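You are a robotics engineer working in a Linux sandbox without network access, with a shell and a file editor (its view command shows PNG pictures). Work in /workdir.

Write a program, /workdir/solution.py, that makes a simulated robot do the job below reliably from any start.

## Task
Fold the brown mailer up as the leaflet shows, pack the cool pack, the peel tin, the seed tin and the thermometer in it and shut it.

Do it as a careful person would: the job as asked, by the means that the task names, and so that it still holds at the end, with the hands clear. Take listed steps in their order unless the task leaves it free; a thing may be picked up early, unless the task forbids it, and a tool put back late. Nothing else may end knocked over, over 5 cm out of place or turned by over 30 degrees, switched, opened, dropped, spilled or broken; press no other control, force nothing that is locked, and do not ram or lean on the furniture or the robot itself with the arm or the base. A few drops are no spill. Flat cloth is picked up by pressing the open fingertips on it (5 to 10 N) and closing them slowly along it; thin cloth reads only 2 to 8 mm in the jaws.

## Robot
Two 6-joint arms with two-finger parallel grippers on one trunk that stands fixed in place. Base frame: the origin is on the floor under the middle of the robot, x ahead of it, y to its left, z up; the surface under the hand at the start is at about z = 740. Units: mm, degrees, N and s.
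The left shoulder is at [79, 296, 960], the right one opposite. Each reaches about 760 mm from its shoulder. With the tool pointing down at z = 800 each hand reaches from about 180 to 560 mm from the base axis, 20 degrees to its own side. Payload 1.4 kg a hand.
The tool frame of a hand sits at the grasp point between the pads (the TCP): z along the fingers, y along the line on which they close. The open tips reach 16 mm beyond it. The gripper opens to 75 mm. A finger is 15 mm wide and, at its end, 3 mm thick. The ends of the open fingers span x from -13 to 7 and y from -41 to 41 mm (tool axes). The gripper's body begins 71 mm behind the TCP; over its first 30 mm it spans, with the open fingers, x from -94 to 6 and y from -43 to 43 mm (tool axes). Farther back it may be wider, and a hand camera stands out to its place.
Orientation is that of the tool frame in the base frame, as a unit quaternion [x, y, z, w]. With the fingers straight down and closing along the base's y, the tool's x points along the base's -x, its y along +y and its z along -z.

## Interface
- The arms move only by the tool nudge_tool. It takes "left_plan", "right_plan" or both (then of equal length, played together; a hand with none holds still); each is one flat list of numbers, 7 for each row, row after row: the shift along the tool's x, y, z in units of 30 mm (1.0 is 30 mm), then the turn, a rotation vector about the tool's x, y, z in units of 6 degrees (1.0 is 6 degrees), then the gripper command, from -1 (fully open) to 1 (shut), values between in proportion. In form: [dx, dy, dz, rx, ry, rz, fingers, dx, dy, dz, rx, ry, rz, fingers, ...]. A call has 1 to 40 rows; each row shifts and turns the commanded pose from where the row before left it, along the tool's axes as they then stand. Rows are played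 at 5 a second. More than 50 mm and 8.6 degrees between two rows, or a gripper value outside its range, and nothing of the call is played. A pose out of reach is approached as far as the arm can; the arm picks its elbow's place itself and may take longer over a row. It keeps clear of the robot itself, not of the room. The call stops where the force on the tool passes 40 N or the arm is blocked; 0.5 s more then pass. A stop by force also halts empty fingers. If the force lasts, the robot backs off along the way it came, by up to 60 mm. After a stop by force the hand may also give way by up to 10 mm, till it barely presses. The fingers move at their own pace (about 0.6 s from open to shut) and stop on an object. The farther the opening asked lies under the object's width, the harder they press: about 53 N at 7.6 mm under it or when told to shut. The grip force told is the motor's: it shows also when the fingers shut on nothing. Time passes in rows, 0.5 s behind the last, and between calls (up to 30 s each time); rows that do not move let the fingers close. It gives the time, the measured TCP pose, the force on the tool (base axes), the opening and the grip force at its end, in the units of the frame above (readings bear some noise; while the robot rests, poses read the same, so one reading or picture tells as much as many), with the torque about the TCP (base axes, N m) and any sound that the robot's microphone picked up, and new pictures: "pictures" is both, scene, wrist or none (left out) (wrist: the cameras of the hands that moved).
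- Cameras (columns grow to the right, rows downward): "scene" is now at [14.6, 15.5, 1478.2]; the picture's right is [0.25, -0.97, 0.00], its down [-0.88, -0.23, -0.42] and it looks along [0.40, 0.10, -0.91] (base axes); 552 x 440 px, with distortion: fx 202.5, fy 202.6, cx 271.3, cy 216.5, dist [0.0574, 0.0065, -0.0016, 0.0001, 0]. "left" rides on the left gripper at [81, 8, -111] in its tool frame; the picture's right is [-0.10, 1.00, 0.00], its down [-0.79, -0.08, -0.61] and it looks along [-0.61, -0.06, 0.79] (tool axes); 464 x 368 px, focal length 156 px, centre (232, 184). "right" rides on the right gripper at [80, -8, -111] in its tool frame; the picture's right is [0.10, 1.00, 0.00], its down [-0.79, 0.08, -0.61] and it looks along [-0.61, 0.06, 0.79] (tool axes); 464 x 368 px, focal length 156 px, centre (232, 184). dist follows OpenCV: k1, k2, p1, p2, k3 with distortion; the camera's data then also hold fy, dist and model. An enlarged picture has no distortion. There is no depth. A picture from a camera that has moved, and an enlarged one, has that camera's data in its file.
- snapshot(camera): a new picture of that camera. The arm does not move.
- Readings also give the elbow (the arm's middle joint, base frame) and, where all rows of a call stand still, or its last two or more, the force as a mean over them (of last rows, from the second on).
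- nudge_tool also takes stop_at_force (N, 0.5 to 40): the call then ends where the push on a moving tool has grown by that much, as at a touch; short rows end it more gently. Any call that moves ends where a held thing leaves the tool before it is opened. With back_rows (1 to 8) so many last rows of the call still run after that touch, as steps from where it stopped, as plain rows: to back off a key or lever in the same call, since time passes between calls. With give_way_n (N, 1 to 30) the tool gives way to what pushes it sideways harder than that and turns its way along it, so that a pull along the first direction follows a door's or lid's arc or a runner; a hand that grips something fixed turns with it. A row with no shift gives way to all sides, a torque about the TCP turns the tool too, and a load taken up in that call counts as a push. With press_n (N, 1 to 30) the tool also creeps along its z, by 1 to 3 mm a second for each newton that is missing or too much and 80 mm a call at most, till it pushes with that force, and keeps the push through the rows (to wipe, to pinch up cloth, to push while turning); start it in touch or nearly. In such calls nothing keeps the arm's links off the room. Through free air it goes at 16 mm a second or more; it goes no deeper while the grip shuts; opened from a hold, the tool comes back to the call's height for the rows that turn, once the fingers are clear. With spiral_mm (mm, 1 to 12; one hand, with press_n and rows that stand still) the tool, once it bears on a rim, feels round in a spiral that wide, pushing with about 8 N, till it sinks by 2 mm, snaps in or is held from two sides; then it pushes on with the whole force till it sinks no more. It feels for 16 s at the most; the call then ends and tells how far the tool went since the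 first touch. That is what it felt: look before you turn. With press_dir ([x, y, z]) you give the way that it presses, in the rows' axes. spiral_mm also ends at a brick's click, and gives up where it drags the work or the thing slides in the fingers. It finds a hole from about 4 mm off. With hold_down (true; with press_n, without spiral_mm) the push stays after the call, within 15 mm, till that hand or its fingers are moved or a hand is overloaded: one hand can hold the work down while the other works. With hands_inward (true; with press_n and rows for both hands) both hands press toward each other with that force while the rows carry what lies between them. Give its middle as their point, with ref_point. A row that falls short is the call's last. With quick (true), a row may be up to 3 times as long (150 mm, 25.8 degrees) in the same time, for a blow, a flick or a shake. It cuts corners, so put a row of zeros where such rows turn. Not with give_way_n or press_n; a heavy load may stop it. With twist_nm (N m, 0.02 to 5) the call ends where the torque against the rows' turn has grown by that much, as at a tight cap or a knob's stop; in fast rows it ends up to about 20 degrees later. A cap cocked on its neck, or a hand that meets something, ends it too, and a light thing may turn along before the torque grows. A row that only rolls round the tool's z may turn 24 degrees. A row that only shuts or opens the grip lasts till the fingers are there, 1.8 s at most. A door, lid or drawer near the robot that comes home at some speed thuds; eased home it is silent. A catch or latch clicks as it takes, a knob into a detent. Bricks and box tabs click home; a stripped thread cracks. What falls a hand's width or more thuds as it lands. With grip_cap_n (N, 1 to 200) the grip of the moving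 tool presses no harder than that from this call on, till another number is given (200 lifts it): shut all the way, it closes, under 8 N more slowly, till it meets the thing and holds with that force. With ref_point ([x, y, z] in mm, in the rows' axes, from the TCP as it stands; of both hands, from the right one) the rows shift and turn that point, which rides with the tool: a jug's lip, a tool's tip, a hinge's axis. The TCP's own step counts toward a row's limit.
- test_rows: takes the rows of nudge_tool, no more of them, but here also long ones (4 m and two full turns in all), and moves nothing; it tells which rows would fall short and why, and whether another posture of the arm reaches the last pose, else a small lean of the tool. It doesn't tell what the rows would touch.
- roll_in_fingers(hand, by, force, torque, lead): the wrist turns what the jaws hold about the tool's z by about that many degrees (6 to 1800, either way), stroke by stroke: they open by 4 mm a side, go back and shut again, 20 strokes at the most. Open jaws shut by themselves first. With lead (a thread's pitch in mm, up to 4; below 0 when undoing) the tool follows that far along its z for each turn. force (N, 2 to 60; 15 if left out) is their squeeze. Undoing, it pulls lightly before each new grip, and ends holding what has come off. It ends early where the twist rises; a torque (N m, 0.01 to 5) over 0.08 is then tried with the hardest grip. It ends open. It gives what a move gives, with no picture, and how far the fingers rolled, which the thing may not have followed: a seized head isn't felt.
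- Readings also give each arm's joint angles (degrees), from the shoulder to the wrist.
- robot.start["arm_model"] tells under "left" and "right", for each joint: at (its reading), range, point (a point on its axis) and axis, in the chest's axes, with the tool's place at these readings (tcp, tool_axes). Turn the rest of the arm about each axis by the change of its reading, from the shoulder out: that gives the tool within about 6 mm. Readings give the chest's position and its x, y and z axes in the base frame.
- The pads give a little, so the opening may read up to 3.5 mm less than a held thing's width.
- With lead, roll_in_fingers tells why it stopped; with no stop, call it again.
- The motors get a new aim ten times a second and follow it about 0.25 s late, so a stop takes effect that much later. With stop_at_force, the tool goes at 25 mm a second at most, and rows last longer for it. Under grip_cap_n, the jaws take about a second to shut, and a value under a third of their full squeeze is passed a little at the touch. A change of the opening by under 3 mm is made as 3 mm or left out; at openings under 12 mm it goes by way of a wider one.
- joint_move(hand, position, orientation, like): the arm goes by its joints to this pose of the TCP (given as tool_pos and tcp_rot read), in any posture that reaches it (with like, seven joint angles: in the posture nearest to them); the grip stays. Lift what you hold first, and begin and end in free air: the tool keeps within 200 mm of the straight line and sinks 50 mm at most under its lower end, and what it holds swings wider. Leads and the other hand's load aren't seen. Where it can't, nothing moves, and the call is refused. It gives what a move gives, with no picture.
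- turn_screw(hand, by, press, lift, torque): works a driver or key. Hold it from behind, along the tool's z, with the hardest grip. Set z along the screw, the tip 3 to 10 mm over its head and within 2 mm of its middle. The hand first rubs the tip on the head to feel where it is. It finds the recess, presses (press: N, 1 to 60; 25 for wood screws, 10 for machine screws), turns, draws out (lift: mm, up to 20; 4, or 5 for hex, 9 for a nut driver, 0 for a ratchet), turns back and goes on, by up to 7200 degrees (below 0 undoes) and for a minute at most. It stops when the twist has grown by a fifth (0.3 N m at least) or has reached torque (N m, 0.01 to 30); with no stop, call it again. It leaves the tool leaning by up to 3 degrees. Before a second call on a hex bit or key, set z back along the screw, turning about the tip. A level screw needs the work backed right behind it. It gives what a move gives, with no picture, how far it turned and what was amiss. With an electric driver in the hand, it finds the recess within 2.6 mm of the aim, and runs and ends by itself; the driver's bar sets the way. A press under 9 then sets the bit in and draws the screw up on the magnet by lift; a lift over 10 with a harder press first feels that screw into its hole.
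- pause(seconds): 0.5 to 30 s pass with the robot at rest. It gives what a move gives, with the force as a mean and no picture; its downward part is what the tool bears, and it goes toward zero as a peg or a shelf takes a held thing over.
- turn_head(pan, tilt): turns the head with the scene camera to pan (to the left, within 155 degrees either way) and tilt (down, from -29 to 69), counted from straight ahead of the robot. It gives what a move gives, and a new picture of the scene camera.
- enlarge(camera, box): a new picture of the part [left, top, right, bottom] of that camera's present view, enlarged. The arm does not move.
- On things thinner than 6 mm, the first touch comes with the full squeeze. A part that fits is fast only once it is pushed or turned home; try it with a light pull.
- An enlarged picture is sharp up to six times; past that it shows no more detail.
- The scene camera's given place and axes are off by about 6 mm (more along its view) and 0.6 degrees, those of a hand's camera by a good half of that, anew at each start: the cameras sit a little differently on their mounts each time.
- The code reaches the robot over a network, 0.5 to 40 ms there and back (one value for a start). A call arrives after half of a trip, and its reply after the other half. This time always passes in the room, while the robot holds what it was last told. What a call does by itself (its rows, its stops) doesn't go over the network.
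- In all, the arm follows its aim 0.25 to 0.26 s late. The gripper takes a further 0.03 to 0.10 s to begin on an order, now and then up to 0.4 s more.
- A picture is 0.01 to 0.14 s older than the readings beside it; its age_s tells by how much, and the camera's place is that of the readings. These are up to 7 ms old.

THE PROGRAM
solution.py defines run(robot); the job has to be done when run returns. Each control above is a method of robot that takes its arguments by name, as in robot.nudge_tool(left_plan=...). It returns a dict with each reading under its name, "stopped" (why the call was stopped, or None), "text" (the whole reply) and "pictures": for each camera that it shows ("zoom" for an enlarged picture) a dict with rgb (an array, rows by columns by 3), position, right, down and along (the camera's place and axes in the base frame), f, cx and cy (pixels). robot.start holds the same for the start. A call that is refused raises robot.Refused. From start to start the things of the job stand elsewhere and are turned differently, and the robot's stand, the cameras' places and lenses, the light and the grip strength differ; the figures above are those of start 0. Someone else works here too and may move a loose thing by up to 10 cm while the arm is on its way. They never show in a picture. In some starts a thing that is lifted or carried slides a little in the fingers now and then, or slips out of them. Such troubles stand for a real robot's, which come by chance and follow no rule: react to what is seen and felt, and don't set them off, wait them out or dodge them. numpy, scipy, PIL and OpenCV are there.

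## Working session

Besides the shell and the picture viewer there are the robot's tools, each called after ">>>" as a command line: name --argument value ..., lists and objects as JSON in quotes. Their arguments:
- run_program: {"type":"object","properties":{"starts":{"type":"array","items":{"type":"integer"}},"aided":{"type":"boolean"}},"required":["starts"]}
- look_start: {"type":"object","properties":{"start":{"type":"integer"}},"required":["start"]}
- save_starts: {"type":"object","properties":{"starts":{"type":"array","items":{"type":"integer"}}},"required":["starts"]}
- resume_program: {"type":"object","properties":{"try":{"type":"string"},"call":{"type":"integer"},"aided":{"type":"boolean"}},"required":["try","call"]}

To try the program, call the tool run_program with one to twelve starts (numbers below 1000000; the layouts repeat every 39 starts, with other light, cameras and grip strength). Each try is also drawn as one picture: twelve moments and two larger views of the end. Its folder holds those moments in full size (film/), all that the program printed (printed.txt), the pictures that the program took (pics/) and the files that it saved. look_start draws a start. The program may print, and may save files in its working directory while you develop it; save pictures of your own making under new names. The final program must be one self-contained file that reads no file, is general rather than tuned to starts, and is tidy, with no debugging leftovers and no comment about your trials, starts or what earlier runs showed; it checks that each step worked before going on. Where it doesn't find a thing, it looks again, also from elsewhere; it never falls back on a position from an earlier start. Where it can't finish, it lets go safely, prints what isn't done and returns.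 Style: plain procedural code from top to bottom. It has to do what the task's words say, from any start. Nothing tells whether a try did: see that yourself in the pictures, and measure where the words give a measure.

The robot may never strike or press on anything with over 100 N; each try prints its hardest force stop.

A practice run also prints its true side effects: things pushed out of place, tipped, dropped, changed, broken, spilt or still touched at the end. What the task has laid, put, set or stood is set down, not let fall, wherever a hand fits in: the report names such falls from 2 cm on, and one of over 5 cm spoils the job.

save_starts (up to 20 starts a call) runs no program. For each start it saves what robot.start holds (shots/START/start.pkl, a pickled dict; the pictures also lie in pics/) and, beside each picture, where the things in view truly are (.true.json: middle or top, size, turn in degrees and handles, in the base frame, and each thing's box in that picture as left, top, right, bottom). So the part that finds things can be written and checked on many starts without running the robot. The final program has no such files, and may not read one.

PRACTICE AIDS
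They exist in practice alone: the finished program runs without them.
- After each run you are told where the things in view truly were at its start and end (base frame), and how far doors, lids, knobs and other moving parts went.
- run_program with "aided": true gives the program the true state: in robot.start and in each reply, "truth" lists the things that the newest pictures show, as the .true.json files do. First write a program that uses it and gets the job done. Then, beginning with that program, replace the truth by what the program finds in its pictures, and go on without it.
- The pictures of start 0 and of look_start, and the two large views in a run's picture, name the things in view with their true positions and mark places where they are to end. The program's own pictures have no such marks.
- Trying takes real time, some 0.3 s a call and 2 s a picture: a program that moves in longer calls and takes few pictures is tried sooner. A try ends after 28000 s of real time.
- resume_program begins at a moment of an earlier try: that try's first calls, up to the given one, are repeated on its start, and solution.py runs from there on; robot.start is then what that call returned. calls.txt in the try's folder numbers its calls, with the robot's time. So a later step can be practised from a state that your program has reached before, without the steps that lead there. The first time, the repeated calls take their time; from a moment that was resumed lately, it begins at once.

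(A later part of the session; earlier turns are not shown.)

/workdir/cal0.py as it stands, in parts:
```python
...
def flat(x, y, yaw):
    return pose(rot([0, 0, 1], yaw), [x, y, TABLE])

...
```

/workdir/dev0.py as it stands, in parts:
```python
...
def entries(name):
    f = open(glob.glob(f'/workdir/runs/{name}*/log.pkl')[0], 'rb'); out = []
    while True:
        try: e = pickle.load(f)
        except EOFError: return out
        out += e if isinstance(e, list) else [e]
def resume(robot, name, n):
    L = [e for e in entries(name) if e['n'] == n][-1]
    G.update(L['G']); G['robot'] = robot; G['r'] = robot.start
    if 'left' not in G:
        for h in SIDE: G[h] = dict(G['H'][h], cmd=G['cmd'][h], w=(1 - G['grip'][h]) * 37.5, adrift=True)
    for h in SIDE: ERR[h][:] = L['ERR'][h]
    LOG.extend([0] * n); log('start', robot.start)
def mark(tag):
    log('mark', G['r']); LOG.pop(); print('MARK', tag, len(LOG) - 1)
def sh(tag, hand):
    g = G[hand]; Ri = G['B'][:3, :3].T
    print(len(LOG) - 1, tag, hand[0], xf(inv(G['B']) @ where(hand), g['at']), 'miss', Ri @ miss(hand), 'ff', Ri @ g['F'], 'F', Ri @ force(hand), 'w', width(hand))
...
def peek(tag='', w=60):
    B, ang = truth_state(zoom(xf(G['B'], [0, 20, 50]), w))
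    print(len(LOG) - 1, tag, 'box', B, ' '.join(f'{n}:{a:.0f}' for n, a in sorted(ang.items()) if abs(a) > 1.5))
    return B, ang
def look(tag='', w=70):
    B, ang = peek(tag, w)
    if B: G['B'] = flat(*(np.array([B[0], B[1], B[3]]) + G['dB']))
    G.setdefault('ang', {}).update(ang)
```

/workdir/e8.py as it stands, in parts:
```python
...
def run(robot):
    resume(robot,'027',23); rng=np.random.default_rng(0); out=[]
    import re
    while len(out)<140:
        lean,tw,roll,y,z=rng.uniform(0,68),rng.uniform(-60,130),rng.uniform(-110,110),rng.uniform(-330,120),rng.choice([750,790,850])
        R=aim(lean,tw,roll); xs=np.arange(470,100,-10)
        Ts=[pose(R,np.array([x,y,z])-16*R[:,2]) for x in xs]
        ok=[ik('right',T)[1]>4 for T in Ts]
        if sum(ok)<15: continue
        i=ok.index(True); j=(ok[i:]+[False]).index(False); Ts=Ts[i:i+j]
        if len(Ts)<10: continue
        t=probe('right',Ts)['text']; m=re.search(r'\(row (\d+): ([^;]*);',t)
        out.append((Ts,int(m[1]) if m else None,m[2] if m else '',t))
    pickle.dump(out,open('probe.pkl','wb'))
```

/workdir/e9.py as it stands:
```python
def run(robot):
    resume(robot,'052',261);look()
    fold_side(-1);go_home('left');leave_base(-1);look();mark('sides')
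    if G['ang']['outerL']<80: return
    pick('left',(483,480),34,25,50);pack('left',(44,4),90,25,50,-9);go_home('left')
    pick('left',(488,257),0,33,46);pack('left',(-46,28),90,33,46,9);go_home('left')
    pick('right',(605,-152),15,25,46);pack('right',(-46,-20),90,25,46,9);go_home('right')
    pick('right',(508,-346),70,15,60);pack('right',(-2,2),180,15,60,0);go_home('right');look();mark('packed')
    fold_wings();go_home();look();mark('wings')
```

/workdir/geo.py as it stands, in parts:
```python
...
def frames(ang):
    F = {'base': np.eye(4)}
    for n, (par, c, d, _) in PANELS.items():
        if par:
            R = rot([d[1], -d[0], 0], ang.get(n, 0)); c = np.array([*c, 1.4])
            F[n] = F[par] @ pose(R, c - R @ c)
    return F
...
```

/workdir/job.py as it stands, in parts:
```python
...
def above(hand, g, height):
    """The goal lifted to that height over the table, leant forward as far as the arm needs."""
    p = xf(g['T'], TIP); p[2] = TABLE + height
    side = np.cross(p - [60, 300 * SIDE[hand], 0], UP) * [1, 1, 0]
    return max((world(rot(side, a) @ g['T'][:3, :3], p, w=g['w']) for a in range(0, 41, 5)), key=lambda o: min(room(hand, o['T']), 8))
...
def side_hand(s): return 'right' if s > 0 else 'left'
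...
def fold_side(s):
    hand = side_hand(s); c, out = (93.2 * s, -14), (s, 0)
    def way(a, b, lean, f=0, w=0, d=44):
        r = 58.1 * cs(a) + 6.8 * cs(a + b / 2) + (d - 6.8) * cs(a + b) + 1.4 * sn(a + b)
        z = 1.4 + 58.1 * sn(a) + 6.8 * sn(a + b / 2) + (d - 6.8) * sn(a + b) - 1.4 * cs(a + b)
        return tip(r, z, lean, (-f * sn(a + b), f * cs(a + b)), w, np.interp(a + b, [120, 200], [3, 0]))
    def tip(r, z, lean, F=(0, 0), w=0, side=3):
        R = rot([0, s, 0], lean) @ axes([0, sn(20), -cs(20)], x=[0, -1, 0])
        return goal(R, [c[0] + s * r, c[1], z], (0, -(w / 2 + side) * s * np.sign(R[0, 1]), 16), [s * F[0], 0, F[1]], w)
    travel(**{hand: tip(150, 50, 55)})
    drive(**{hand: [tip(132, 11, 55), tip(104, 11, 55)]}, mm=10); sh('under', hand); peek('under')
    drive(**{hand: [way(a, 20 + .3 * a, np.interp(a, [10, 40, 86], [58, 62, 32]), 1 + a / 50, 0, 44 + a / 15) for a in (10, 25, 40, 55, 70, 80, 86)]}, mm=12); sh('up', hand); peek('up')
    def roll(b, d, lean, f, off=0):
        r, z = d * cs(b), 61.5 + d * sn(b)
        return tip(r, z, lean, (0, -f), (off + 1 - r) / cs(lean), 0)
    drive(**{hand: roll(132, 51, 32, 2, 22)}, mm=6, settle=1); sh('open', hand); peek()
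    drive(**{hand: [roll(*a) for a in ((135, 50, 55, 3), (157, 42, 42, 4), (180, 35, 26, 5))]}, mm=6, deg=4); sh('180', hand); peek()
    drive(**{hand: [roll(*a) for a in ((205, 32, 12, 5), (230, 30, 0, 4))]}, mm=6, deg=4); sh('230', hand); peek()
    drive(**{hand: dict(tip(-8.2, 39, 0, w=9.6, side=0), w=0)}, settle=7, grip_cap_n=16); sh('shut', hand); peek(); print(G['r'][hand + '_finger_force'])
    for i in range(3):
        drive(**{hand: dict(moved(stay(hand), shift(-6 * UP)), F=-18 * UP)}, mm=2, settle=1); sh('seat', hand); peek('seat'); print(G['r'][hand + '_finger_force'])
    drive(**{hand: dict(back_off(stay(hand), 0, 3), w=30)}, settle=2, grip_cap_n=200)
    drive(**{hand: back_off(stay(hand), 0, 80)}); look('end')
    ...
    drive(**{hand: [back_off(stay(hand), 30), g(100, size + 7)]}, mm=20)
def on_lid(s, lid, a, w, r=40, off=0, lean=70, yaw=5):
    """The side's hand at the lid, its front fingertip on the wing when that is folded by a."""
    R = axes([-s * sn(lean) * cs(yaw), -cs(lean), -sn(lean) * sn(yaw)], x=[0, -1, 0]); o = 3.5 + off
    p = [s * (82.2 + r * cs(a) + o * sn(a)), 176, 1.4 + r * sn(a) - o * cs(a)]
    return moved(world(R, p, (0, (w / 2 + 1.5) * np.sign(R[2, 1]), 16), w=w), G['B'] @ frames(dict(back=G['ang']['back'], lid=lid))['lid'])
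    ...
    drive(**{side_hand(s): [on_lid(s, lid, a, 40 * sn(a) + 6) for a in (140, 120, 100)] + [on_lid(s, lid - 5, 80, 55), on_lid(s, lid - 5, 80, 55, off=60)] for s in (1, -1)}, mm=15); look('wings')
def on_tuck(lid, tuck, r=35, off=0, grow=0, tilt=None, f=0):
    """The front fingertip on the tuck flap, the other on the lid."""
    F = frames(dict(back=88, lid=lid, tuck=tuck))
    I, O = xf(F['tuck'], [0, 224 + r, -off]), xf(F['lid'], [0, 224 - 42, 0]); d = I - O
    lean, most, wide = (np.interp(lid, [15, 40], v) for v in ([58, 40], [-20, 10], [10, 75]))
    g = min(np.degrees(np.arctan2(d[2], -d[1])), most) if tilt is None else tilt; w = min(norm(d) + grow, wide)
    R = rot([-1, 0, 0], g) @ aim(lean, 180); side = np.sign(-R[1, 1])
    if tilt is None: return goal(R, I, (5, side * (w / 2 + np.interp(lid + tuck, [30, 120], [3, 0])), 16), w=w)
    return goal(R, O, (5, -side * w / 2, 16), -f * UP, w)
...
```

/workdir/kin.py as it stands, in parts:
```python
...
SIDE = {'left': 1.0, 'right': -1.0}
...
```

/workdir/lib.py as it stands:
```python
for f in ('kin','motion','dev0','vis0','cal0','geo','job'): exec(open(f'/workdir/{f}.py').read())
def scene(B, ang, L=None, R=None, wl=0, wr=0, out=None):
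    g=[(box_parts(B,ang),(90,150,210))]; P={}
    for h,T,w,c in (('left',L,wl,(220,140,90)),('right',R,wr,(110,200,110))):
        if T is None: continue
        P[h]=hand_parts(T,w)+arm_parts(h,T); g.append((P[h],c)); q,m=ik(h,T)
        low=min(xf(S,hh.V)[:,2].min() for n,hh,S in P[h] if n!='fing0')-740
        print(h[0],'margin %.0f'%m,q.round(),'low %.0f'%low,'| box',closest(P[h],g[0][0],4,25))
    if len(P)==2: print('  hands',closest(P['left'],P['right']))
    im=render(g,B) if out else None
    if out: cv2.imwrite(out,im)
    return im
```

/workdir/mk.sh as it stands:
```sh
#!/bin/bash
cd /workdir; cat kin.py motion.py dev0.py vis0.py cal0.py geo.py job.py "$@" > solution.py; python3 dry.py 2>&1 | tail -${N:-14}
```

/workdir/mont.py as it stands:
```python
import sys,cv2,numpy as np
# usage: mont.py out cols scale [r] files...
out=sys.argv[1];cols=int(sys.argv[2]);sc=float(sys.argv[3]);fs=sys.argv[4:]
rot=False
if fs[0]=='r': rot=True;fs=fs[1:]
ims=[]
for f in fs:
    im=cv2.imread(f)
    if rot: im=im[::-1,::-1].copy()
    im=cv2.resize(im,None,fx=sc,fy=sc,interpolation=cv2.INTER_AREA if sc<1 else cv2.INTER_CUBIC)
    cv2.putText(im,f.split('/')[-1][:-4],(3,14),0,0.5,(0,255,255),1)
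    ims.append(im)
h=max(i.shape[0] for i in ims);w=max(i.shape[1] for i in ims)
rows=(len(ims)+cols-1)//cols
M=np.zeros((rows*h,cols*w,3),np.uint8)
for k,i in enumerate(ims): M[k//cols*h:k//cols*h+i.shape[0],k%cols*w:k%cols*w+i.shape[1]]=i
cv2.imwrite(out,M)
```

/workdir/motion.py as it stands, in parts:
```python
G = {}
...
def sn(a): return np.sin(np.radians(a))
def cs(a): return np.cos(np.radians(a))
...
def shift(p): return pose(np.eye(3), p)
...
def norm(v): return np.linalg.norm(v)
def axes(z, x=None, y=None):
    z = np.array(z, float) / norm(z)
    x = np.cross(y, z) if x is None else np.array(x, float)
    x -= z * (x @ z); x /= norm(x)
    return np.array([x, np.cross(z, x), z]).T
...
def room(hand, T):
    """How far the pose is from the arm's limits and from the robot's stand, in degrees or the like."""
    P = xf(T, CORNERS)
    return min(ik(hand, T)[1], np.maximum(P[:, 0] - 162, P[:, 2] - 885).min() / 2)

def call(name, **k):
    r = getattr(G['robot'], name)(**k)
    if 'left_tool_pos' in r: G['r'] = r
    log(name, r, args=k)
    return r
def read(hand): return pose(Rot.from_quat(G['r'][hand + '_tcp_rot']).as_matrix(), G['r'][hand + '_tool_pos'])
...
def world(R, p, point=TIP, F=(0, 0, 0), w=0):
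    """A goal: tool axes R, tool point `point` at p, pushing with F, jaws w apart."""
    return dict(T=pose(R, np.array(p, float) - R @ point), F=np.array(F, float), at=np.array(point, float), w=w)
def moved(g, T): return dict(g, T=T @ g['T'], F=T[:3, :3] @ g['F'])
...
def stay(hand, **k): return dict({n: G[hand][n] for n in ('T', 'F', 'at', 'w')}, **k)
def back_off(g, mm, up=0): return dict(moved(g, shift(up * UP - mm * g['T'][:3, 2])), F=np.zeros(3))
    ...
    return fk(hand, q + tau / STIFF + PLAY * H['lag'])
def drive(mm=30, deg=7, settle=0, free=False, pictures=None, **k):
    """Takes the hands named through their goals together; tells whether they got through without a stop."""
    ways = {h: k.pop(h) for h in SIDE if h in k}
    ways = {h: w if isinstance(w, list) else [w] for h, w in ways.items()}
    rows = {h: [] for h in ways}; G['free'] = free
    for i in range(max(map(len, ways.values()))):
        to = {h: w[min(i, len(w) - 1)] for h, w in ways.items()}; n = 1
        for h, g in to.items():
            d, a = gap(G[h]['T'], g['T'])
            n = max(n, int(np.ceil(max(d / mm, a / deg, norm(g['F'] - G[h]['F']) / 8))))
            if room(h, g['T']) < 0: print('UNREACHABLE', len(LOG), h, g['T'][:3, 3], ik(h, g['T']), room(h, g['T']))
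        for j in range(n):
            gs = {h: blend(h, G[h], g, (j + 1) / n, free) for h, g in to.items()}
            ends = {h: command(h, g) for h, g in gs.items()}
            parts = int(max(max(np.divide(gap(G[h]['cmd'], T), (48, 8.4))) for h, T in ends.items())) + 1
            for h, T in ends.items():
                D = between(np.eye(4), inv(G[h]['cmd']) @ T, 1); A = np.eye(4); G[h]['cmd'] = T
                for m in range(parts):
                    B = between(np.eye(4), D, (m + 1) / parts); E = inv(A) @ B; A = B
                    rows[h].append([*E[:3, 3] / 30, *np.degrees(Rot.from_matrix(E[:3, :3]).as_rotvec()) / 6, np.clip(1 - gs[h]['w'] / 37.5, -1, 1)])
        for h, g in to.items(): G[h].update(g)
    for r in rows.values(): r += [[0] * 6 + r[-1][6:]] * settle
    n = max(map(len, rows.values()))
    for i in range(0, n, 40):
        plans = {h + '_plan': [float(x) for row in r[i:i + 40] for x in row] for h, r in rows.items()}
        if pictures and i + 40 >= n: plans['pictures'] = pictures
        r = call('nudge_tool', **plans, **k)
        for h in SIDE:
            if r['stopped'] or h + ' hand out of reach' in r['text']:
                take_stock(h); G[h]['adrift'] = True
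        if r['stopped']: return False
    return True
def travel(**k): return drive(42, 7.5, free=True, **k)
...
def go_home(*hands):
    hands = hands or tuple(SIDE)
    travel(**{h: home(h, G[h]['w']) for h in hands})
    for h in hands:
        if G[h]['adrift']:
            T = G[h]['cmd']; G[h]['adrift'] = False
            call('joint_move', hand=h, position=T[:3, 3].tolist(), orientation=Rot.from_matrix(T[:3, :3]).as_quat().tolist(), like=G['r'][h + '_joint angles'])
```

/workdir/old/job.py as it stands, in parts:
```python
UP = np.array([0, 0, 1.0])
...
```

>>> resume_program --try "052_start24" --call 261 --aided true

```text
start 24: the program ran to its end; ended at 463 s after 27 calls; force stops 0; side effects: none; picture: runs/057_start24/film.png
truly, at the start (base frame, mm): brown mailer middle [415.0, -8.0, 741.0], turned -72.0 degrees; cool pack middle [483.0, 480.0, 749.0], turned -146.0 degrees; brown mailer inside top [419.0, -6.0, 743.0], turned -72.0 degrees; peel tin middle [507.0, 230.0, 749.0], turned -20.0 degrees; seed tin middle [605.0, -152.0, 749.0], turned -138.0 degrees; thermometer middle [508.0, -346.0, 748.0], turned -20.0 degrees; brown mailer right front ear middle [372.0, -143.0, 741.0], turned to -0.0 degrees (shut 90.0, open 0.0); brown mailer left inner wall middle [357.0, 170.0, 741.0], turned to 0.0 degrees (shut 90.0, open 0.0); brown mailer right inner wall middle [474.0, -185.0, 741.0], turned to 0.0 degrees (shut 90.0, open 0.0); brown mailer right wall top middle [464.0, -155.0, 741.0], turned to 0.0 degrees (shut 90.0, open 0.0); brown mailer left wall top middle [367.0, 139.0, 741.0], turned to 0.0 degrees (shut 90.0, open 0.0); brown mailer right outer wall middle [454.0, -124.0, 741.0], turned to -0.0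 degrees (shut 90.0, open 0.0)
truly, at the end (base frame, mm): brown mailer middle [394.0, 14.0, 741.0], turned -88.0 degrees; cool pack middle [483.0, 480.0, 749.0], turned -146.0 degrees; brown mailer inside top [398.0, 14.0, 743.0], turned -88.0 degrees; peel tin middle [488.0, 257.0, 749.0], turned -55.0 degrees; seed tin middle [605.0, -152.0, 749.0], turned -138.0 degrees; thermometer middle [508.0, -346.0, 748.0], turned -20.0 degrees; brown mailer left wall top middle [389.0, 144.0, 791.0], turned to 29.7 degrees (shut 90.0, open 0.0); brown mailer left inner wall middle [390.0, 118.0, 805.0], turned to 75.7 degrees (shut 90.0, open 0.0); brown mailer left outer wall middle [390.0, 125.0, 764.0], turned to 51.7 degrees (shut 90.0, open 0.0); brown mailer left front ear middle [358.0, 104.0, 770.0], turned to 86.4 degrees (shut 90.0, open 0.0); brown mailer right wall top middle [397.0, -76.0, 800.0], turned to 80.5 degrees (shut 90.0, open 0.0); brown mailer left lid wing middle [474.0, 120.0, 849.0], turned to 0.4 degrees (shut 90.0, open 0.0); brown mailer left back ear middle [423.0, 107.0, 770.0], turned to 85.2 degrees (shut 90.0, open 0.0); brown mailer right outer wall middle [397.0, -79.0, 771.0], turned to 89.6 degrees (shut 90.0, open 0.0); brown mailer right inner wall middle [397.0, -72.0, 772.0], turned to 98.7 degrees (shut 90.0, open 0.0); brown mailer right lid wing middle [481.0, -86.0, 849.0], turned to -0.2 degrees (shut 90.0, open 0.0)
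truly, parts that move: brown mailer right front ear turns from 90 (shut) to 0 (open) degrees: -0 at the start, -0 to 89.5 on the way, 89.5 at the end; brown mailer left inner wall turns from 90 (shut) to 0 (open) degrees: 0 at the start, 0 to 134.7 on the way, 75.7 at the end; brown mailer right inner wall turns from 90 (shut) to 0 (open) degrees: 0 at the start, 0 to 98.7 on the way, 98.7 at the end; brown mailer right wall top turns from 90 (shut) to 0 (open) degrees: 0 at the start, 0 to 80.5 on the way, 80.5 at the end; brown mailer left wall top turns from 90 (shut) to 0 (open) degrees: 0 at the start, -0.4 to 59.5 on the way, 29.7 at the end; brown mailer right outer wall turns from 90 (shut) to 0 (open) degrees: -0 at the start, -0 to 89.6 on the way, 89.6 at the end; brown mailer front wall turns from 90 (shut) to 0 (open) degrees: 87.9 at the start, 87.9 to 88.2 on the way, 88.2 at the end; brown mailer back wall turns from 90 (shut) to 0 (open) degrees: 87.8 at the start, 87.8 to 88.1 on the way, 88.1 at the end
 fearL:86 fearR:90 front:88 innerR:99 lid:-25 outerR:90 topR:80
264 under l [-198.5  -17.4   10.8] miss [1.3 3.4 0.2] ff [0. 0. 0.] F [-1.2  0.8 -3.7] w 0.0
265 under box (394.0, 14.0, 741.0, -88.0, 0) back:88 bearL:82 fearL:86 fearR:90 front:88 innerL:20 innerR:99 outerL:2 outerR:90 topL:2 topR:80
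266 up l [-65.5 -15.4 100.4] miss [-2.   1.4 -1.6] ff [ 2.   0.  -1.8] F [-4.  -5.2  1.5] w 0.0
267 up box (394.0, 14.0, 741.0, -88.0, 0) back:88 bearL:90 fearL:90 fearR:90 front:88 innerL:31 innerR:99 outerL:90 outerR:90 topL:9 topR:80
268 open l [-60.5 -15.3 100.1] miss [ 1.4  1.3 -0.7] ff [ 0.  0. -2.] F [-0.3 -0.4  4.3] w 67.1
269  box (394.0, 14.0, 741.0, -88.0, 0) back:88 bearL:90 fearL:90 fearR:90 front:88 innerL:35 innerR:99 outerL:90 outerR:90 topL:11 topR:80
270 180 l [-58.5 -16.2  61.7] miss [ 0.3  2.2 -0.2] ff [ 0.  0. -5.] F [-2.2 -2.9  3.3] w 40.0
271  box (394.0, 14.0, 741.0, -88.0, 0) back:88 bearL:90 fearL:90 fearR:90 front:88 innerL:75 innerR:99 outerL:90 outerR:90 topL:26 topR:80
272 230 l [-73.6 -15.8  38. ] miss [-0.3  1.8  0.5] ff [ 0.  0. -4.] F [-1.1 -1.8  1.9] w 19.5
273  box (394.0, 14.0, 741.0, -88.0, 0) back:88 bearL:90 fearL:90 fearR:90 front:88 innerL:135 innerR:99 outerL:90 outerR:90 topL:20 topR:80
274 shut l [-81.9 -13.6  39.1] miss [-3.1 -0.4 -0.1] ff [0. 0. 0.] F [ 4.6  4.7 -7. ] w 15.6
275  box (394.0, 14.0, 741.0, -88.0, 0) back:88 bearL:90 fearL:90 fearR:90 front:88 innerL:134 innerR:99 outerL:90 outerR:90 topL:25 topR:80
12.1
276 seat l [-85.3 -15.5  27.2] miss [0.3 1.5 5.8] ff [  0.   0. -18.] F [-0.2 -3.1 11.7] w 10.7
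277 seat box (394.0, 14.0, 741.0, -88.0, 0) back:88 bearL:90 fearL:90 fearR:90 front:88 innerL:125 innerR:99 outerL:90 outerR:90 topL:49 topR:80
14.2
278 seat l [-86.  -15.4  22.7] miss [1.  1.4 4.3] ff [  0.   0. -18.] F [ 2.4  1.9 13.2] w 8.6
279 seat box (394.0, 14.0, 741.0, -88.0, 0) back:88 bearL:90 fearL:90 fearR:90 front:88 innerL:121 innerR:99 outerL:90 outerR:90 topL:58 topR:80
28.0
280 seat l [-87.7 -16.7  19.7] miss [2.7 2.7 1.3] ff [  0.   0. -18.] F [-0.  -3.1 27.7] w 8.6
281 seat box (394.0, 14.0, 741.0, -88.0, 0) back:88 bearL:90 fearL:90 fearR:90 front:88 innerL:120 innerR:99 outerL:90 outerR:90 topL:60 topR:80
27.5
284 end box (394.0, 14.0, 741.0, -88.0, 0) back:88 bearL:85 fearL:86 fearR:90 front:88 innerL:76 innerR:99 outerL:52 outerR:90 topL:30 topR:80
288  box (394.0, 14.0, 741.0, -88.0, 0) bearL:85 fearL:86 front:88 innerL:76 innerR:99 outerL:52 outerR:90 topL:30 topR:80
MARK sides 288
```

```bash
cd /workdir; python3 - <<'E'
s=open('job.py').read()
old=s[s.index("    drive(**{hand: [roll(*a) for a in ((135, 50, 55, 3)"):s.index("    drive(**{hand: dict(back_off(stay(hand), 0, 3), w=30)}")]
new='''    drive(**{hand: [roll(*a) for a in ((135, 50, 55, 3), (153, 43, 44, 4), (170, 37, 32, 5))]}, mm=6, deg=4); sh('170', hand); peek()
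    drive(**{hand: [roll(*a) for a in ((195, 41, 18, 4), (222, 45, 4, 3))]}, mm=6, deg=4); sh('222', hand); peek()
    drive(**{hand: [roll(*a) for a in ((229, 33, 0, 0), (240, 25, 0, 0))]}, mm=5, deg=4); sh('240', hand); peek()
    drive(**{hand: dict(tip(-8.2, 42, 0, w=9.6, side=0), w=7.5)}, settle=3); sh('shut', hand); peek(); print(G['r'][hand + '_finger_force'])
    for i in range(3):
        drive(**{hand: dict(moved(stay(hand), shift(-6 * UP)), F=-18 * UP)}, mm=2, settle=1); sh('seat', hand); peek('seat'); print(G['r'][hand + '_finger_force'])
'''
s=s.replace(old,new); open('job.py','w').write(s)
E
N=40 ./mk.sh e9.py
```

```text
!! 288 {'rightbox': (-1, ('body', 'innerR'), 0)}
dry run ok, calls 290
```

>>> resume_program --try "052_start24" --call 261 --aided true

```text
start 24: the program ran to its end; ended at 597 s after 93 calls; force stops 1, the hardest at 42 N; side effects: none; picture: runs/058_start24/film.png
truly, at the start (base frame, mm): brown mailer middle [415.0, -8.0, 741.0], turned -72.0 degrees; cool pack middle [483.0, 480.0, 749.0], turned -146.0 degrees; brown mailer inside top [419.0, -6.0, 743.0], turned -72.0 degrees; peel tin middle [507.0, 230.0, 749.0], turned -20.0 degrees; seed tin middle [605.0, -152.0, 749.0], turned -138.0 degrees; thermometer middle [508.0, -346.0, 748.0], turned -20.0 degrees; brown mailer right front ear middle [372.0, -143.0, 741.0], turned to -0.0 degrees (shut 90.0, open 0.0); brown mailer left inner wall middle [357.0, 170.0, 741.0], turned to 0.0 degrees (shut 90.0, open 0.0); brown mailer right inner wall middle [474.0, -185.0, 741.0], turned to 0.0 degrees (shut 90.0, open 0.0); brown mailer right wall top middle [464.0, -155.0, 741.0], turned to 0.0 degrees (shut 90.0, open 0.0); brown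 mailer left wall top middle [367.0, 139.0, 741.0], turned to 0.0 degrees (shut 90.0, open 0.0); brown mailer right outer wall middle [454.0, -124.0, 741.0], turned to -0.0 degrees (shut 90.0, open 0.0)
truly, at the end (base frame, mm): brown mailer middle [326.0, 19.0, 741.0], turned -116.0 degrees; cool pack middle [316.0, -27.0, 752.0], turned 156.0 degrees; brown mailer inside top [330.0, 17.0, 743.0], turned -116.0 degrees; peel tin middle [373.0, 54.0, 752.0], turned -80.0 degrees; seed tin middle [317.0, 73.0, 752.0], turned -178.0 degrees; thermometer middle [327.0, 16.0, 751.0], turned -24.0 degrees; brown mailer right lid wing middle [322.0, -93.0, 855.0], turned to 10.7 degrees (shut 90.0, open 0.0); brown mailer left front ear middle [337.0, 114.0, 769.0], turned to 89.5 degrees (shut 90.0, open 0.0); brown mailer left wall top middle [365.0, 100.0, 800.0], turned to 78.9 degrees (shut 90.0, open 0.0); brown mailer left outer wall middle [367.0, 103.0, 771.0], turned to 89.6 degrees (shut 90.0, open 0.0); brown mailer left lid wing middle [415.0, 91.0, 855.0], turned to 1.5 degrees (shut 90.0, open 0.0); brown mailer left inner wall middle [364.0, 97.0, 772.0], turned to 100.2 degrees (shut 90.0, open 0.0); brown mailer right wall top middle [287.0, -62.0, 800.0], turned to 88.2 degrees (shut 90.0, open 0.0); brown mailer right outer wall middle [285.0, -65.0, 771.0], turned to 89.5 degrees (shut 90.0, open 0.0); brown mailer right inner wall middle [288.0, -59.0, 771.0], turned to 91.1 degrees (shut 90.0, open 0.0); brown mailer left back ear middle [393.0, 87.0, 769.0], turned to 89.5 degrees (shut 90.0, open 0.0)
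truly, parts that move: brown mailer right front ear turns from 90 (shut) to 0 (open) degrees: -0 at the start, -0 to 89.5 on the way, 89.5 at the end; brown mailer left inner wall turns from 90 (shut) to 0 (open) degrees: 0 at the start, 0 to 111.5 on the way, 100.2 at the end; brown mailer right inner wall turns from 90 (shut) to 0 (open) degrees: 0 at the start, 0 to 98.8 on the way, 91.1 at the end; brown mailer right wall top turns from 90 (shut) to 0 (open) degrees: 0 at the start, 0 to 88.3 on the way, 88.2 at the end; brown mailer left wall top turns from 90 (shut) to 0 (open) degrees: 0 at the start, -0.4 to 80.5 on the way, 78.9 at the end; brown mailer right outer wall turns from 90 (shut) to 0 (open) degrees: -0 at the start, -0 to 89.6 on the way, 89.5 at the end; brown mailer front wall turns from 90 (shut) to 0 (open) degrees: 87.9 at the start, 87.9 to 90.9 on the way, 90.7 at the end; brown mailer back wall turns from 90 (shut) to 0 (open) degrees: 87.8 at the start, 87.8 to 91.3 on the way, 91.3 at the end
.2 2.  0.2] ff [0. 0. 0.] F [ 0.9 -0.5  6.5] w 49.7
299 open l [45.3  2.8 18.3] miss [-1.3  1.2 -0.6] ff [0. 0. 0.] F [-5.5 -4.9  4.6] w 56.7
   holds 44.2 46
307 down l [-47.1  25.4  17.5] miss [ 1.1  2.6 -0.1] ff [0. 0. 0.] F [-0.1 -1.6  5.3] w 44.2
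308 open l [-46.4  27.4  18.1] miss [ 0.4  0.6 -0.7] ff [0. 0. 0.] F [-5.1 -5.   4.3] w 53.3
   holds 43.7 46
316 down r [-43.  -23.6  18.2] miss [-3.   3.6 -0.8] ff [0. 0. 0.] F [ 3.5 -3.9  7.6] w 43.7
317 open r [-45.7 -23.6  18.6] miss [-0.3  3.6 -1.2] ff [0. 0. 0.] F [ 2.1 -0.9  6.7] w 52.8
   holds 59.3 60
325 down r [-6.9  1.1 18.4] miss [ 4.9  0.9 -4.6] ff [0. 0. 0.] F [ 0.9 -3.2 10.1] w 59.3
326 open r [-8.3  0.3 19.7] miss [ 6.3  1.7 -5.9] ff [0. 0. 0.] F [-4.2  3.3  0.1] w 67.3
329  box (395.0, 17.0, 741.0, -89.0, 0) bearL:90 fearL:90 innerL:100 innerR:99 outerL:90 outerR:90 topL:79 topR:80
MARK packed 329
332 front l [-54.8 -59.   41.1] miss [-0.2  1.5  0.9] ff [0. 0. 0.] F [-0.6 -1.8  2. ] w 2.6
334 lid box (392.0, 17.0, 742.0, -89.0, 0) bearL:90 fearL:90 front:90 innerL:100 lid:21 outerL:90 topL:79 topR:83 wingR:21
336 lid box (392.0, 17.0, 741.0, -89.0, 0) bearL:90 fearL:90 front:90 innerL:100 lid:4 outerL:90 topL:79 topR:83 tuck:18 wingR:10
337 100 r [ 85.6  19.8 109.7] miss [ -6.9 -17.9  -2.3] ff [0. 0. 0.] F [9.3 2.8 4.6] w 49.7
338 100 box (391.0, 18.0, 742.0, -88.0, 1) bearL:90 fearL:90 front:91 innerL:100 outerL:90 outerR:90 topL:79 topR:87 wingR:20
339 160 r [ 49.4  32.5 114.5] miss [-3.6 -8.5 -0.7] ff [0. 0. 0.] F [ 5.8 -0.   4. ] w 16.9
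340 160 box (390.0, 18.0, 742.0, -88.0, 1) bearL:90 fearL:90 front:91 innerL:100 innerR:91 lid:26 outerL:90 topL:79 topR:88 wingR:26
345 100 l [-80.7   2.1 107.4] miss [ 2.  -0.2 -0. ] ff [0. 0. 0.] F [-1.9  1.3  3. ] w 49.4
346 100 box (370.0, 22.0, 741.0, -99.0, 0) back:91 bearL:90 innerL:100 lid:11 outerL:90 topL:79 topR:88 tuck:17 wingL:2 wingR:11
347 160 l [-46.6  22.3 112.4] miss [0.8 1.7 1.4] ff [0. 0. 0.] F [-2.4 -3.2  3.6] w 16.9
348 160 box (362.0, 17.0, 741.0, -96.0, 0) back:91 bearL:90 innerL:100 lid:10 outerL:90 topL:79 topR:88 tuck:18 wingL:2 wingR:11
350 held box (363.0, 17.0, 741.0, -96.0, 0) back:91 bearL:90 innerL:100 lid:10 outerL:90 topL:79 topR:88 tuck:18 wingL:2 wingR:12
352 wings box (326.0, 19.0, 741.0, -116.0, 0) bearL:90 fearL:90 innerL:100 lid:4 outerL:90 outerR:90 topL:79 topR:88 wingR:11
354  box (326.0, 19.0, 741.0, -116.0, 0) bearL:90 fearL:90 innerL:100 innerR:91 outerL:90 outerR:90 topL:79 topR:88 wingR:11
MARK wings 354
```

```bash
cd /workdir; sed -n 8,32p runs/058*/printed.txt | cut -c1-190; grep -n STOPPED runs/058*/printed.txt; python3 mont.py tmp/m.png 4 0.7 runs/058_start24/L{329,334,336,338,340,346,348,352}_zoom.png
```

```text
270 170 l [-58.1 -15.6  67.8] miss [1.3 1.6 0.2] ff [ 0.  0. -5.] F [-0.5  0.4 -0.5] w 43.7
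271  box (394.0, 14.0, 741.0, -88.0, 0) back:88 bearL:90 fearL:90 fearR:90 front:88 innerL:58 innerR:99 outerL:90 outerR:90 topL:31 topR:80
272 222 l [-60.6 -15.4  31.5] miss [ 0.8  1.4 -0.1] ff [ 0.  0. -3.] F [-2.  -2.1  1.8] w 32.5
273  box (394.0, 14.0, 741.0, -88.0, 0) back:88 bearL:89 fearL:89 fearR:90 front:88 innerL:66 innerR:99 outerL:89 outerR:90 topL:77 topR:80
STOPPED 274 stopped in row 4 (left hand): the held thing left the tool; the commanded pose is now the 
274 240 l [-81.9 -15.1  39.7] miss [0. 0. 0.] ff [0. 0. 0.] F [ 0.9  0.9 -0.5] w 13.8
275  box (394.0, 14.0, 741.0, -88.0, 0) back:88 bearL:89 fearL:89 fearR:90 front:88 innerL:102 innerR:99 outerL:89 outerR:90 topL:68 topR:80
276 shut l [-85.7 -14.5  41.1] miss [0.7 0.5 0.9] ff [0. 0. 0.] F [ 0.9 -0.8 -6.8] w 8.6
277  box (394.0, 14.0, 742.0, -88.0, 0) back:88 bearL:90 fearL:90 fearR:90 front:88 innerL:112 innerR:99 outerL:90 outerR:90 topL:68 topR:80
28.6
278 seat l [-88.9 -18.2  34.2] miss [3.9 4.2 1.8] ff [  0.   0. -18.] F [ 0.5 -2.6 26.8] w 8.6
279 seat box (394.0, 15.0, 741.0, -88.0, 0) back:88 bearL:90 fearL:90 fearR:90 front:88 innerL:111 innerR:99 outerL:90 outerR:90 topL:69 topR:80
28.5
280 seat l [-90.  -19.7  30.6] miss [ 5.   5.7 -0.6] ff [  0.   0. -18.] F [-0.6 -5.  35.5] w 8.8
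281 seat box (394.0, 15.0, 741.0, -88.0, 0) back:88 bearL:90 fearL:90 fearR:90 front:88 innerL:109 innerR:99 outerL:90 outerR:90 topL:72 topR:80
29.1
STOPPED 282 stopped in row 4 (left hand): the force on the tool passed its limit at 42 N (the readings
   NOTE 282 heard: click, click
282 seat l [-86.6 -15.   35.2] miss [0. 0. 0.] ff [0. 0. 0.] F [-1.  -2.9 15.1] w 9.1
283 seat box (394.0, 15.0, 741.0, -88.0, 0) back:89 bearL:90 fearL:90 front:89 innerL:100 innerR:99 outerL:90 outerR:90 topL:80 topR:80
30.3
286 end box (394.0, 15.0, 741.0, -88.0, 0) back:89 bearL:90 fearL:90 front:89 innerL:100 innerR:99 outerL:90 outerR:90 topL:80 topR:80
292  box (394.0, 15.0, 741.0, -88.0, 0) bearL:90 fearL:90 front:89 innerL:100 innerR:99 outerL:90 outerR:90 topL:80 topR:80
MARK sides 292
   holds 49.7 50
12:STOPPED 274 stopped in row 4 (left hand): the held thing left the tool; the commanded pose is now the 
24:STOPPED 282 stopped in row 4 (left hand): the force on the tool passed its limit at 42 N (the readings
```

View /workdir/tmp/m.png

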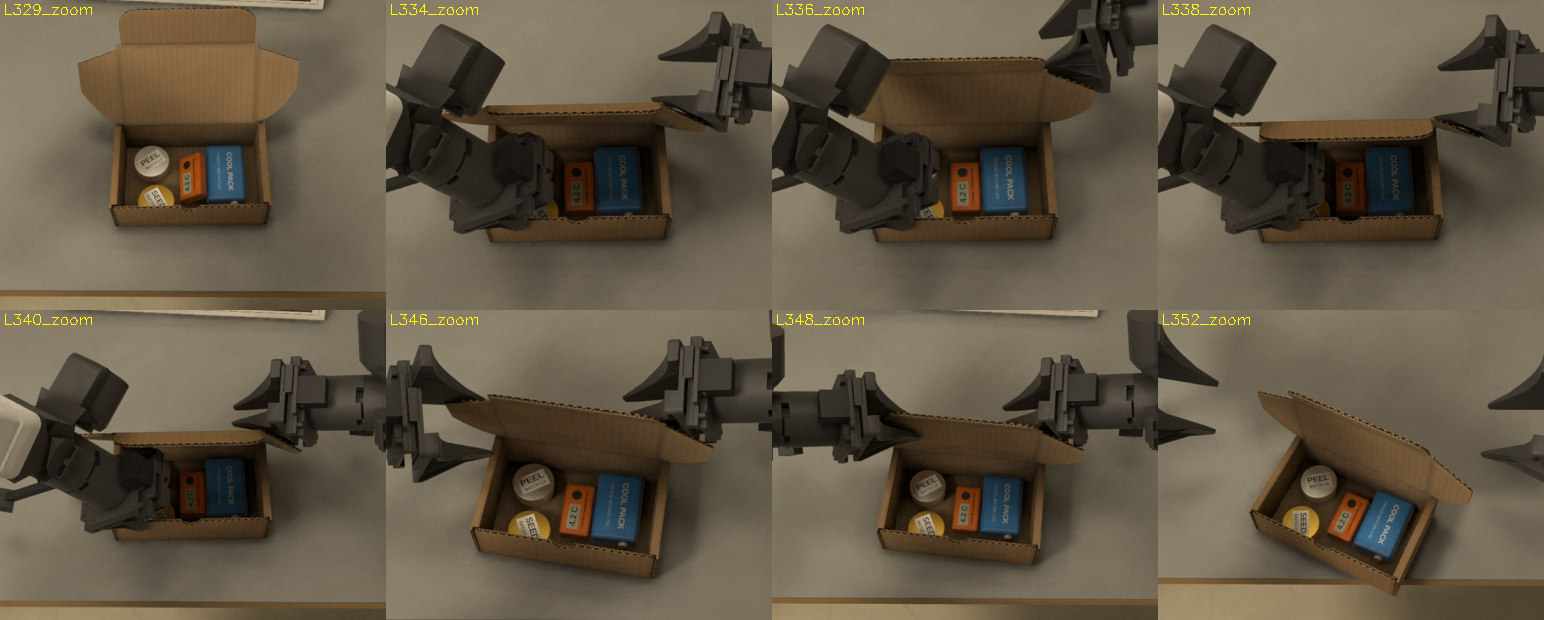

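```bash
cd /workdir; cat > t10.py <<'E'
exec(open('lib.py').read())
def on_top(s, lid, tuck, w, lean=50, off=0, u=10):
    R = axes([-s * sn(lean), -cs(lean), 0], x=[0, -1, 0])
    return moved(back_off(world(R, [-u * s, 236, 1.4], w=w), off), G['B'] @ frames(dict(back=89, lid=lid, tuck=tuck))['tuck'])
for x0,y0 in ((380,0),(420,0),(420,30)):
    G['B']=flat(x0,y0,-90); G['ang']=dict(back=89)
    for lean in (40,50,60,70):
        print(x0,y0,lean,[[round(min(room(side_hand(s),on_top(s,l,t,0,lean,o)['T']) for s in (1,-1))) for o in (0,50)] for l,t in ((-30,18),(-25,25),(-15,18),(0,18),(10,18),(20,18),(45,45))])
    for l in (-10,0,10,20):
      for lean in (55,70):
        print('  wing',l,lean,[round(min(room(side_hand(s),on_lid(s,l,a,w,r,0,lean,5)['T']) for s in (1,-1))) for a,w,r in ((0,50,80),(0,50,40),(90,50,40),(160,17,40))])
E
python3 t10.py
```

```text
380 0 40 [[-5, -12], [20, 16], [31, 28], [64, 57], [60, 58], [47, 43], [-23, -37]]
380 0 50 [[8, 3], [32, 30], [44, 42], [54, 51], [54, 51], [41, 37], [-28, -45]]
380 0 60 [[23, 18], [34, 32], [36, 33], [43, 39], [49, 44], [37, 32], [-30, -47]]
380 0 70 [[22, 19], [26, 22], [27, 23], [33, 28], [38, 32], [35, 30], [-29, -42]]
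  wing -10 55 [30, 33, 34, 36]
  wing -10 70 [19, 19, 20, 23]
  wing 0 55 [34, 35, 37, 40]
  wing 0 70 [18, 19, 22, 26]
  wing 10 55 [34, 36, 40, 44]
  wing 10 70 [18, 20, 24, 29]
  wing 20 55 [34, 38, 38, 41]
  wing 20 70 [17, 21, 26, 32]
420 0 40 [[-23, -30], [2, -1], [14, 11], [53, 53], [61, 59], [54, 50], [-18, -31]]
420 0 50 [[-10, -16], [14, 11], [26, 24], [52, 49], [58, 55], [49, 44], [-21, -35]]
420 0 60 [[3, -2], [26, 24], [35, 32], [41, 38], [46, 42], [46, 40], [-22, -35]]
420 0 70 [[19, 14], [25, 21], [26, 22], [31, 27], [35, 30], [39, 33], [-20, -31]]
  wing -10 55 [22, 26, 34, 35]
  wing -10 70 [19, 19, 20, 23]
  wing 0 55 [34, 35, 36, 39]
  wing 0 70 [18, 19, 22, 25]
  wing 10 55 [34, 36, 39, 42]
  wing 10 70 [18, 20, 23, 27]
  wing 20 55 [34, 37, 42, 46]
  wing 20 70 [17, 20, 25, 30]
420 30 40 [[-28, -33], [-3, -5], [9, 7], [46, 49], [58, 56], [50, 46], [-24, -39]]
420 30 50 [[-14, -18], [10, 9], [22, 21], [50, 47], [55, 52], [46, 41], [-27, -43]]
420 30 60 [[1, -2], [23, 23], [33, 31], [39, 35], [43, 39], [43, 39], [-27, -41]]
420 30 70 [[18, 11], [23, 20], [24, 21], [28, 24], [32, 26], [35, 29], [-24, -34]]
  wing -10 55 [15, 24, 34, 34]
  wing -10 70 [14, 19, 19, 21]
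  wing 0 55 [33, 34, 35, 37]
  wing 0 70 [18, 18, 20, 22]
  wing 10 55 [32, 34, 37, 40]
  wing 10 70 [17, 18, 20, 24]
  wing 20 55 [32, 35, 39, 43]
  wing 20 70 [16, 18, 21, 26]
```

```bash
cd /workdir; python3 - <<'E'
s=open('job.py').read()
old=s[s.index("def on_lid("):s.index("def on_tuck(")]
new='''def on_lid(s, lid, a, w, r=40, off=0):
    """The side's hand at the lid, its front fingertip on the wing when that is folded by a."""
    R = axes([-s * sn(62) * cs(5), -cs(62), -sn(62) * sn(5)], x=[0, -1, 0]); o = 3.5 + off
    p = [s * (82.2 + r * cs(a) + o * sn(a)), 178, 1.4 + r * sn(a) - o * cs(a)]
    return moved(world(R, p, (0, (w / 2 + 1.5) * np.sign(R[2, 1]), 16), w=w), G['B'] @ frames(dict(back=89, lid=lid))['lid'])
def on_top(s, lid, tuck, w, off=0, f=0):
    """The side's hand astride the tuck flap, pushing down along the lid with f."""
    R = axes([-s * sn(58), -cs(58), 0], x=[0, -1, 0]); F = frames(dict(back=89, lid=lid, tuck=tuck))
    g = moved(back_off(world(R, [0, 236, 1.4], w=w), off), G['B'] @ F['tuck'])
    return dict(g, F=-f * (G['B'] @ F['lid'])[:3, 1])
def fold_wing(s):
    hand, holder = side_hand(s), side_hand(-s); lid, tuck = G['ang']['lid'], G['ang']['tuck']; work = 20
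    travel(**{holder: [above(holder, stay(holder, w=70), 260), on_top(-s, lid, tuck, 70, 85)]})
    drive(**{holder: on_top(-s, lid, tuck, 70)}, mm=20)
    drive(**{holder: on_top(-s, lid, tuck, 0)}, settle=3); sh('top', holder); peek('top')
    drive(**{holder: [on_top(-s, a, tuck, 0, f=14) for a in np.linspace(lid, work, 4)]}, mm=15); sh('work', holder); look('work')
    travel(**{hand: on_lid(s, work, 0, 50, 85, 14)})
    drive(**{hand: [on_lid(s, work, 0, 50, 40, 12)] + [on_lid(s, work, a, 50) for a in (0, 20, 40, 60, 80, 100)]}, mm=12); sh('100', hand); peek('100')
    drive(**{hand: [on_lid(s, work, a, 40 * sn(a) + 3.5) for a in (120, 135, 150, 160)]}, mm=8, settle=2); sh('160', hand); peek('160')
    call('pause', seconds=7); peek('held')
    drive(**{hand: [on_lid(s, work, a, 40 * sn(a) + 8) for a in (140, 120, 100)] + [on_lid(s, work, 80, 55), on_lid(s, work, 80, 55, off=50)]}, mm=15)
    drive(**{holder: [on_top(-s, 5, tuck, 0, f=5), on_top(-s, 0, tuck, 0)]}, mm=15)
    drive(**{holder: on_top(-s, 0, tuck, 70)}, settle=2)
    drive(**{holder: on_top(-s, 0, tuck, 70, 90)}); go_home(); look('wing')
'''
s=s.replace(old,new)
old=s[s.index("    drive(**{hand: dict(tip(-8.2, 42"):s.index("    drive(**{hand: dict(back_off(stay(hand), 0, 3), w=30)}")]
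new='''    drive(**{hand: tip(-8, 42, 0, w=9.5, side=0)}, settle=2); sh('shut', hand); peek(); print(G['r'][hand + '_finger_force'])
    drive(**{hand: tip(-8, 24, 0, (0, -14), 9.5, 0)}, mm=3, settle=1); sh('seat', hand); peek('seat'); print(G['r'][hand + '_finger_force'])
'''
s=s.replace(old,new)
open('job.py','w').write(s)
s=open('motion.py').read()
s=s.replace("rows = {h: [] for h in ways}; G['free'] = free","rows = {h: [] for h in ways}; ends_at = []; G['free'] = free")
s=s.replace("        for h, g in to.items(): G[h].update(g)\n","        for h, g in to.items(): G[h].update(g)\n        ends_at.append(len(rows[h]))\n")
s=s.replace("        if r['stopped']: return False\n","""        if r['stopped'] and carry_on and 'left the tool' in r['stopped']:
            done = min(np.searchsorted(ends_at, i + int(re.search(r'row (\\d+)', r['stopped'])[1])), len(ends_at) - 1) if 'row' in r['stopped'] else -1
            return drive(mm, deg, settle, free, pictures, carry_on - 1, **{h: w[min(done, len(w) - 1):] for h, w in ways.items()}, **k)
        if r['stopped']: return False
""").replace("pictures=None, **k):","pictures=None, carry_on=3, **k):")
open('motion.py','w').write('import re\n'+s)
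E
cat > e9.py <<'E'
def run(robot):
    resume(robot,'058',329);look();G['ang'].update(lid=-25,tuck=18)
    fold_wing(1);mark('wingR')
    fold_wing(-1);mark('wings')
E
N=40 ./mk.sh e9.py; python3 - <<'E'
exec(open('/workdir/lib.py').read())
for e in entries('058'):
    if e['n'] in(274,282): print(e['stopped'],'\n',e['text'][-600:])
E
```

```text
!! 332 {'leftbox': (-5, ('body', 'tuck'), 4)}
!! 333 {'leftbox': (-5, ('body', 'tuck'), 0)}
!! 335 {'leftbox': (-11, ('body', 'tuck'), 0)}
!! 351 {'rightbox': (-4, ('body', 'tuck'), 4)}
!! 352 {'rightbox': (-4, ('body', 'tuck'), 3)}
!! 354 {'rightbox': (-11, ('body', 'tuck'), 0)}
dry run ok, calls 368
stopped in row 4 (left hand): the held thing left the tool; the commanded pose is now the measured one 
 _tool_pos: [379.7, -11.4, 764.8]
right_tcp_rot: [0.005, 0.976, 0.116, 0.185]
right_contact_force: [-1.0, -1.6, 7.4]
right_ft_torque: [-0.07, -0.02, -0.01]
right_grip_width: 0.0
right_finger_force: 38.9
right_joint angles: [39.6, 36.4, 0.0, 111.1, 7.6, 93.4, 39.5]
right_elbow: [196.0, -187.1, 1172.8]
left joints allow a turn about the tool's z of: [10.0, -80.0]
chest position: [-0.2, -0.0, 960.0]
chest axes: [[1.0, 0.0, 0.0002], [0.0, 1.0, 0.0], [-0.0002, 0.0, 1.0]]
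head pan, tilt: [0.1, 60.0]
stopped in row 4 (left hand): the held thing left the tool; the commanded pose is now the measured one
stopped in row 4 (left hand): the force on the tool passed its limit at 42 N (the readings are from after the stop); the commanded pose is now the measured one 
 ight_ft_torque: [0.03, -0.01, 0.0]
right_grip_width: 0.0
right_finger_force: 38.6
right_joint angles: [39.6, 36.3, 0.0, 111.1, 7.4, 93.3, 39.5]
right_elbow: [195.9, -187.9, 1173.0]
left joints allow a turn about the tool's z of: [0.0, -80.0]
chest position: [-0.3, -0.1, 960.0]
chest axes: [[1.0, 0.0, 0.0003], [0.0, 1.0, 0.0001], [-0.0003, -0.0001, 1.0]]
head pan, tilt: [0.1, 60.0]
heard: click, click
stops so far: 1, the hardest at 42 N
stopped in row 4 (left hand): the force on the tool passed its limit at 42 N (the readings are from after the stop); the commanded pose is now the measured one
```

```bash
cd /workdir; python3 - <<'E'
s=open('job.py').read()
s=s.replace("world(R, [0, 236, 1.4], w=w)","world(R, [18 * s, 240, 1.4], w=w)")
open('job.py','w').write(s)
s=open('motion.py').read()
s=s.replace("ends_at = []; G['free'] = free","ends_at = []; G['free'] = free\n    others = {h: [stay(h)] for h in SIDE if h not in ways and norm(G[h]['F'])}")
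s=s.replace("for h, w in ways.items()}, **k)\n        if r['stopped']: return False","for h, w in ways.items()}, **others, **k)\n        if r['stopped']: return False")
open('motion.py','w').write(s)
E
N=40 ./mk.sh e9.py
```

```text
!! 335 {'leftbox': (6, ('body', 'tuck'), 0)}
dry run ok, calls 368
```

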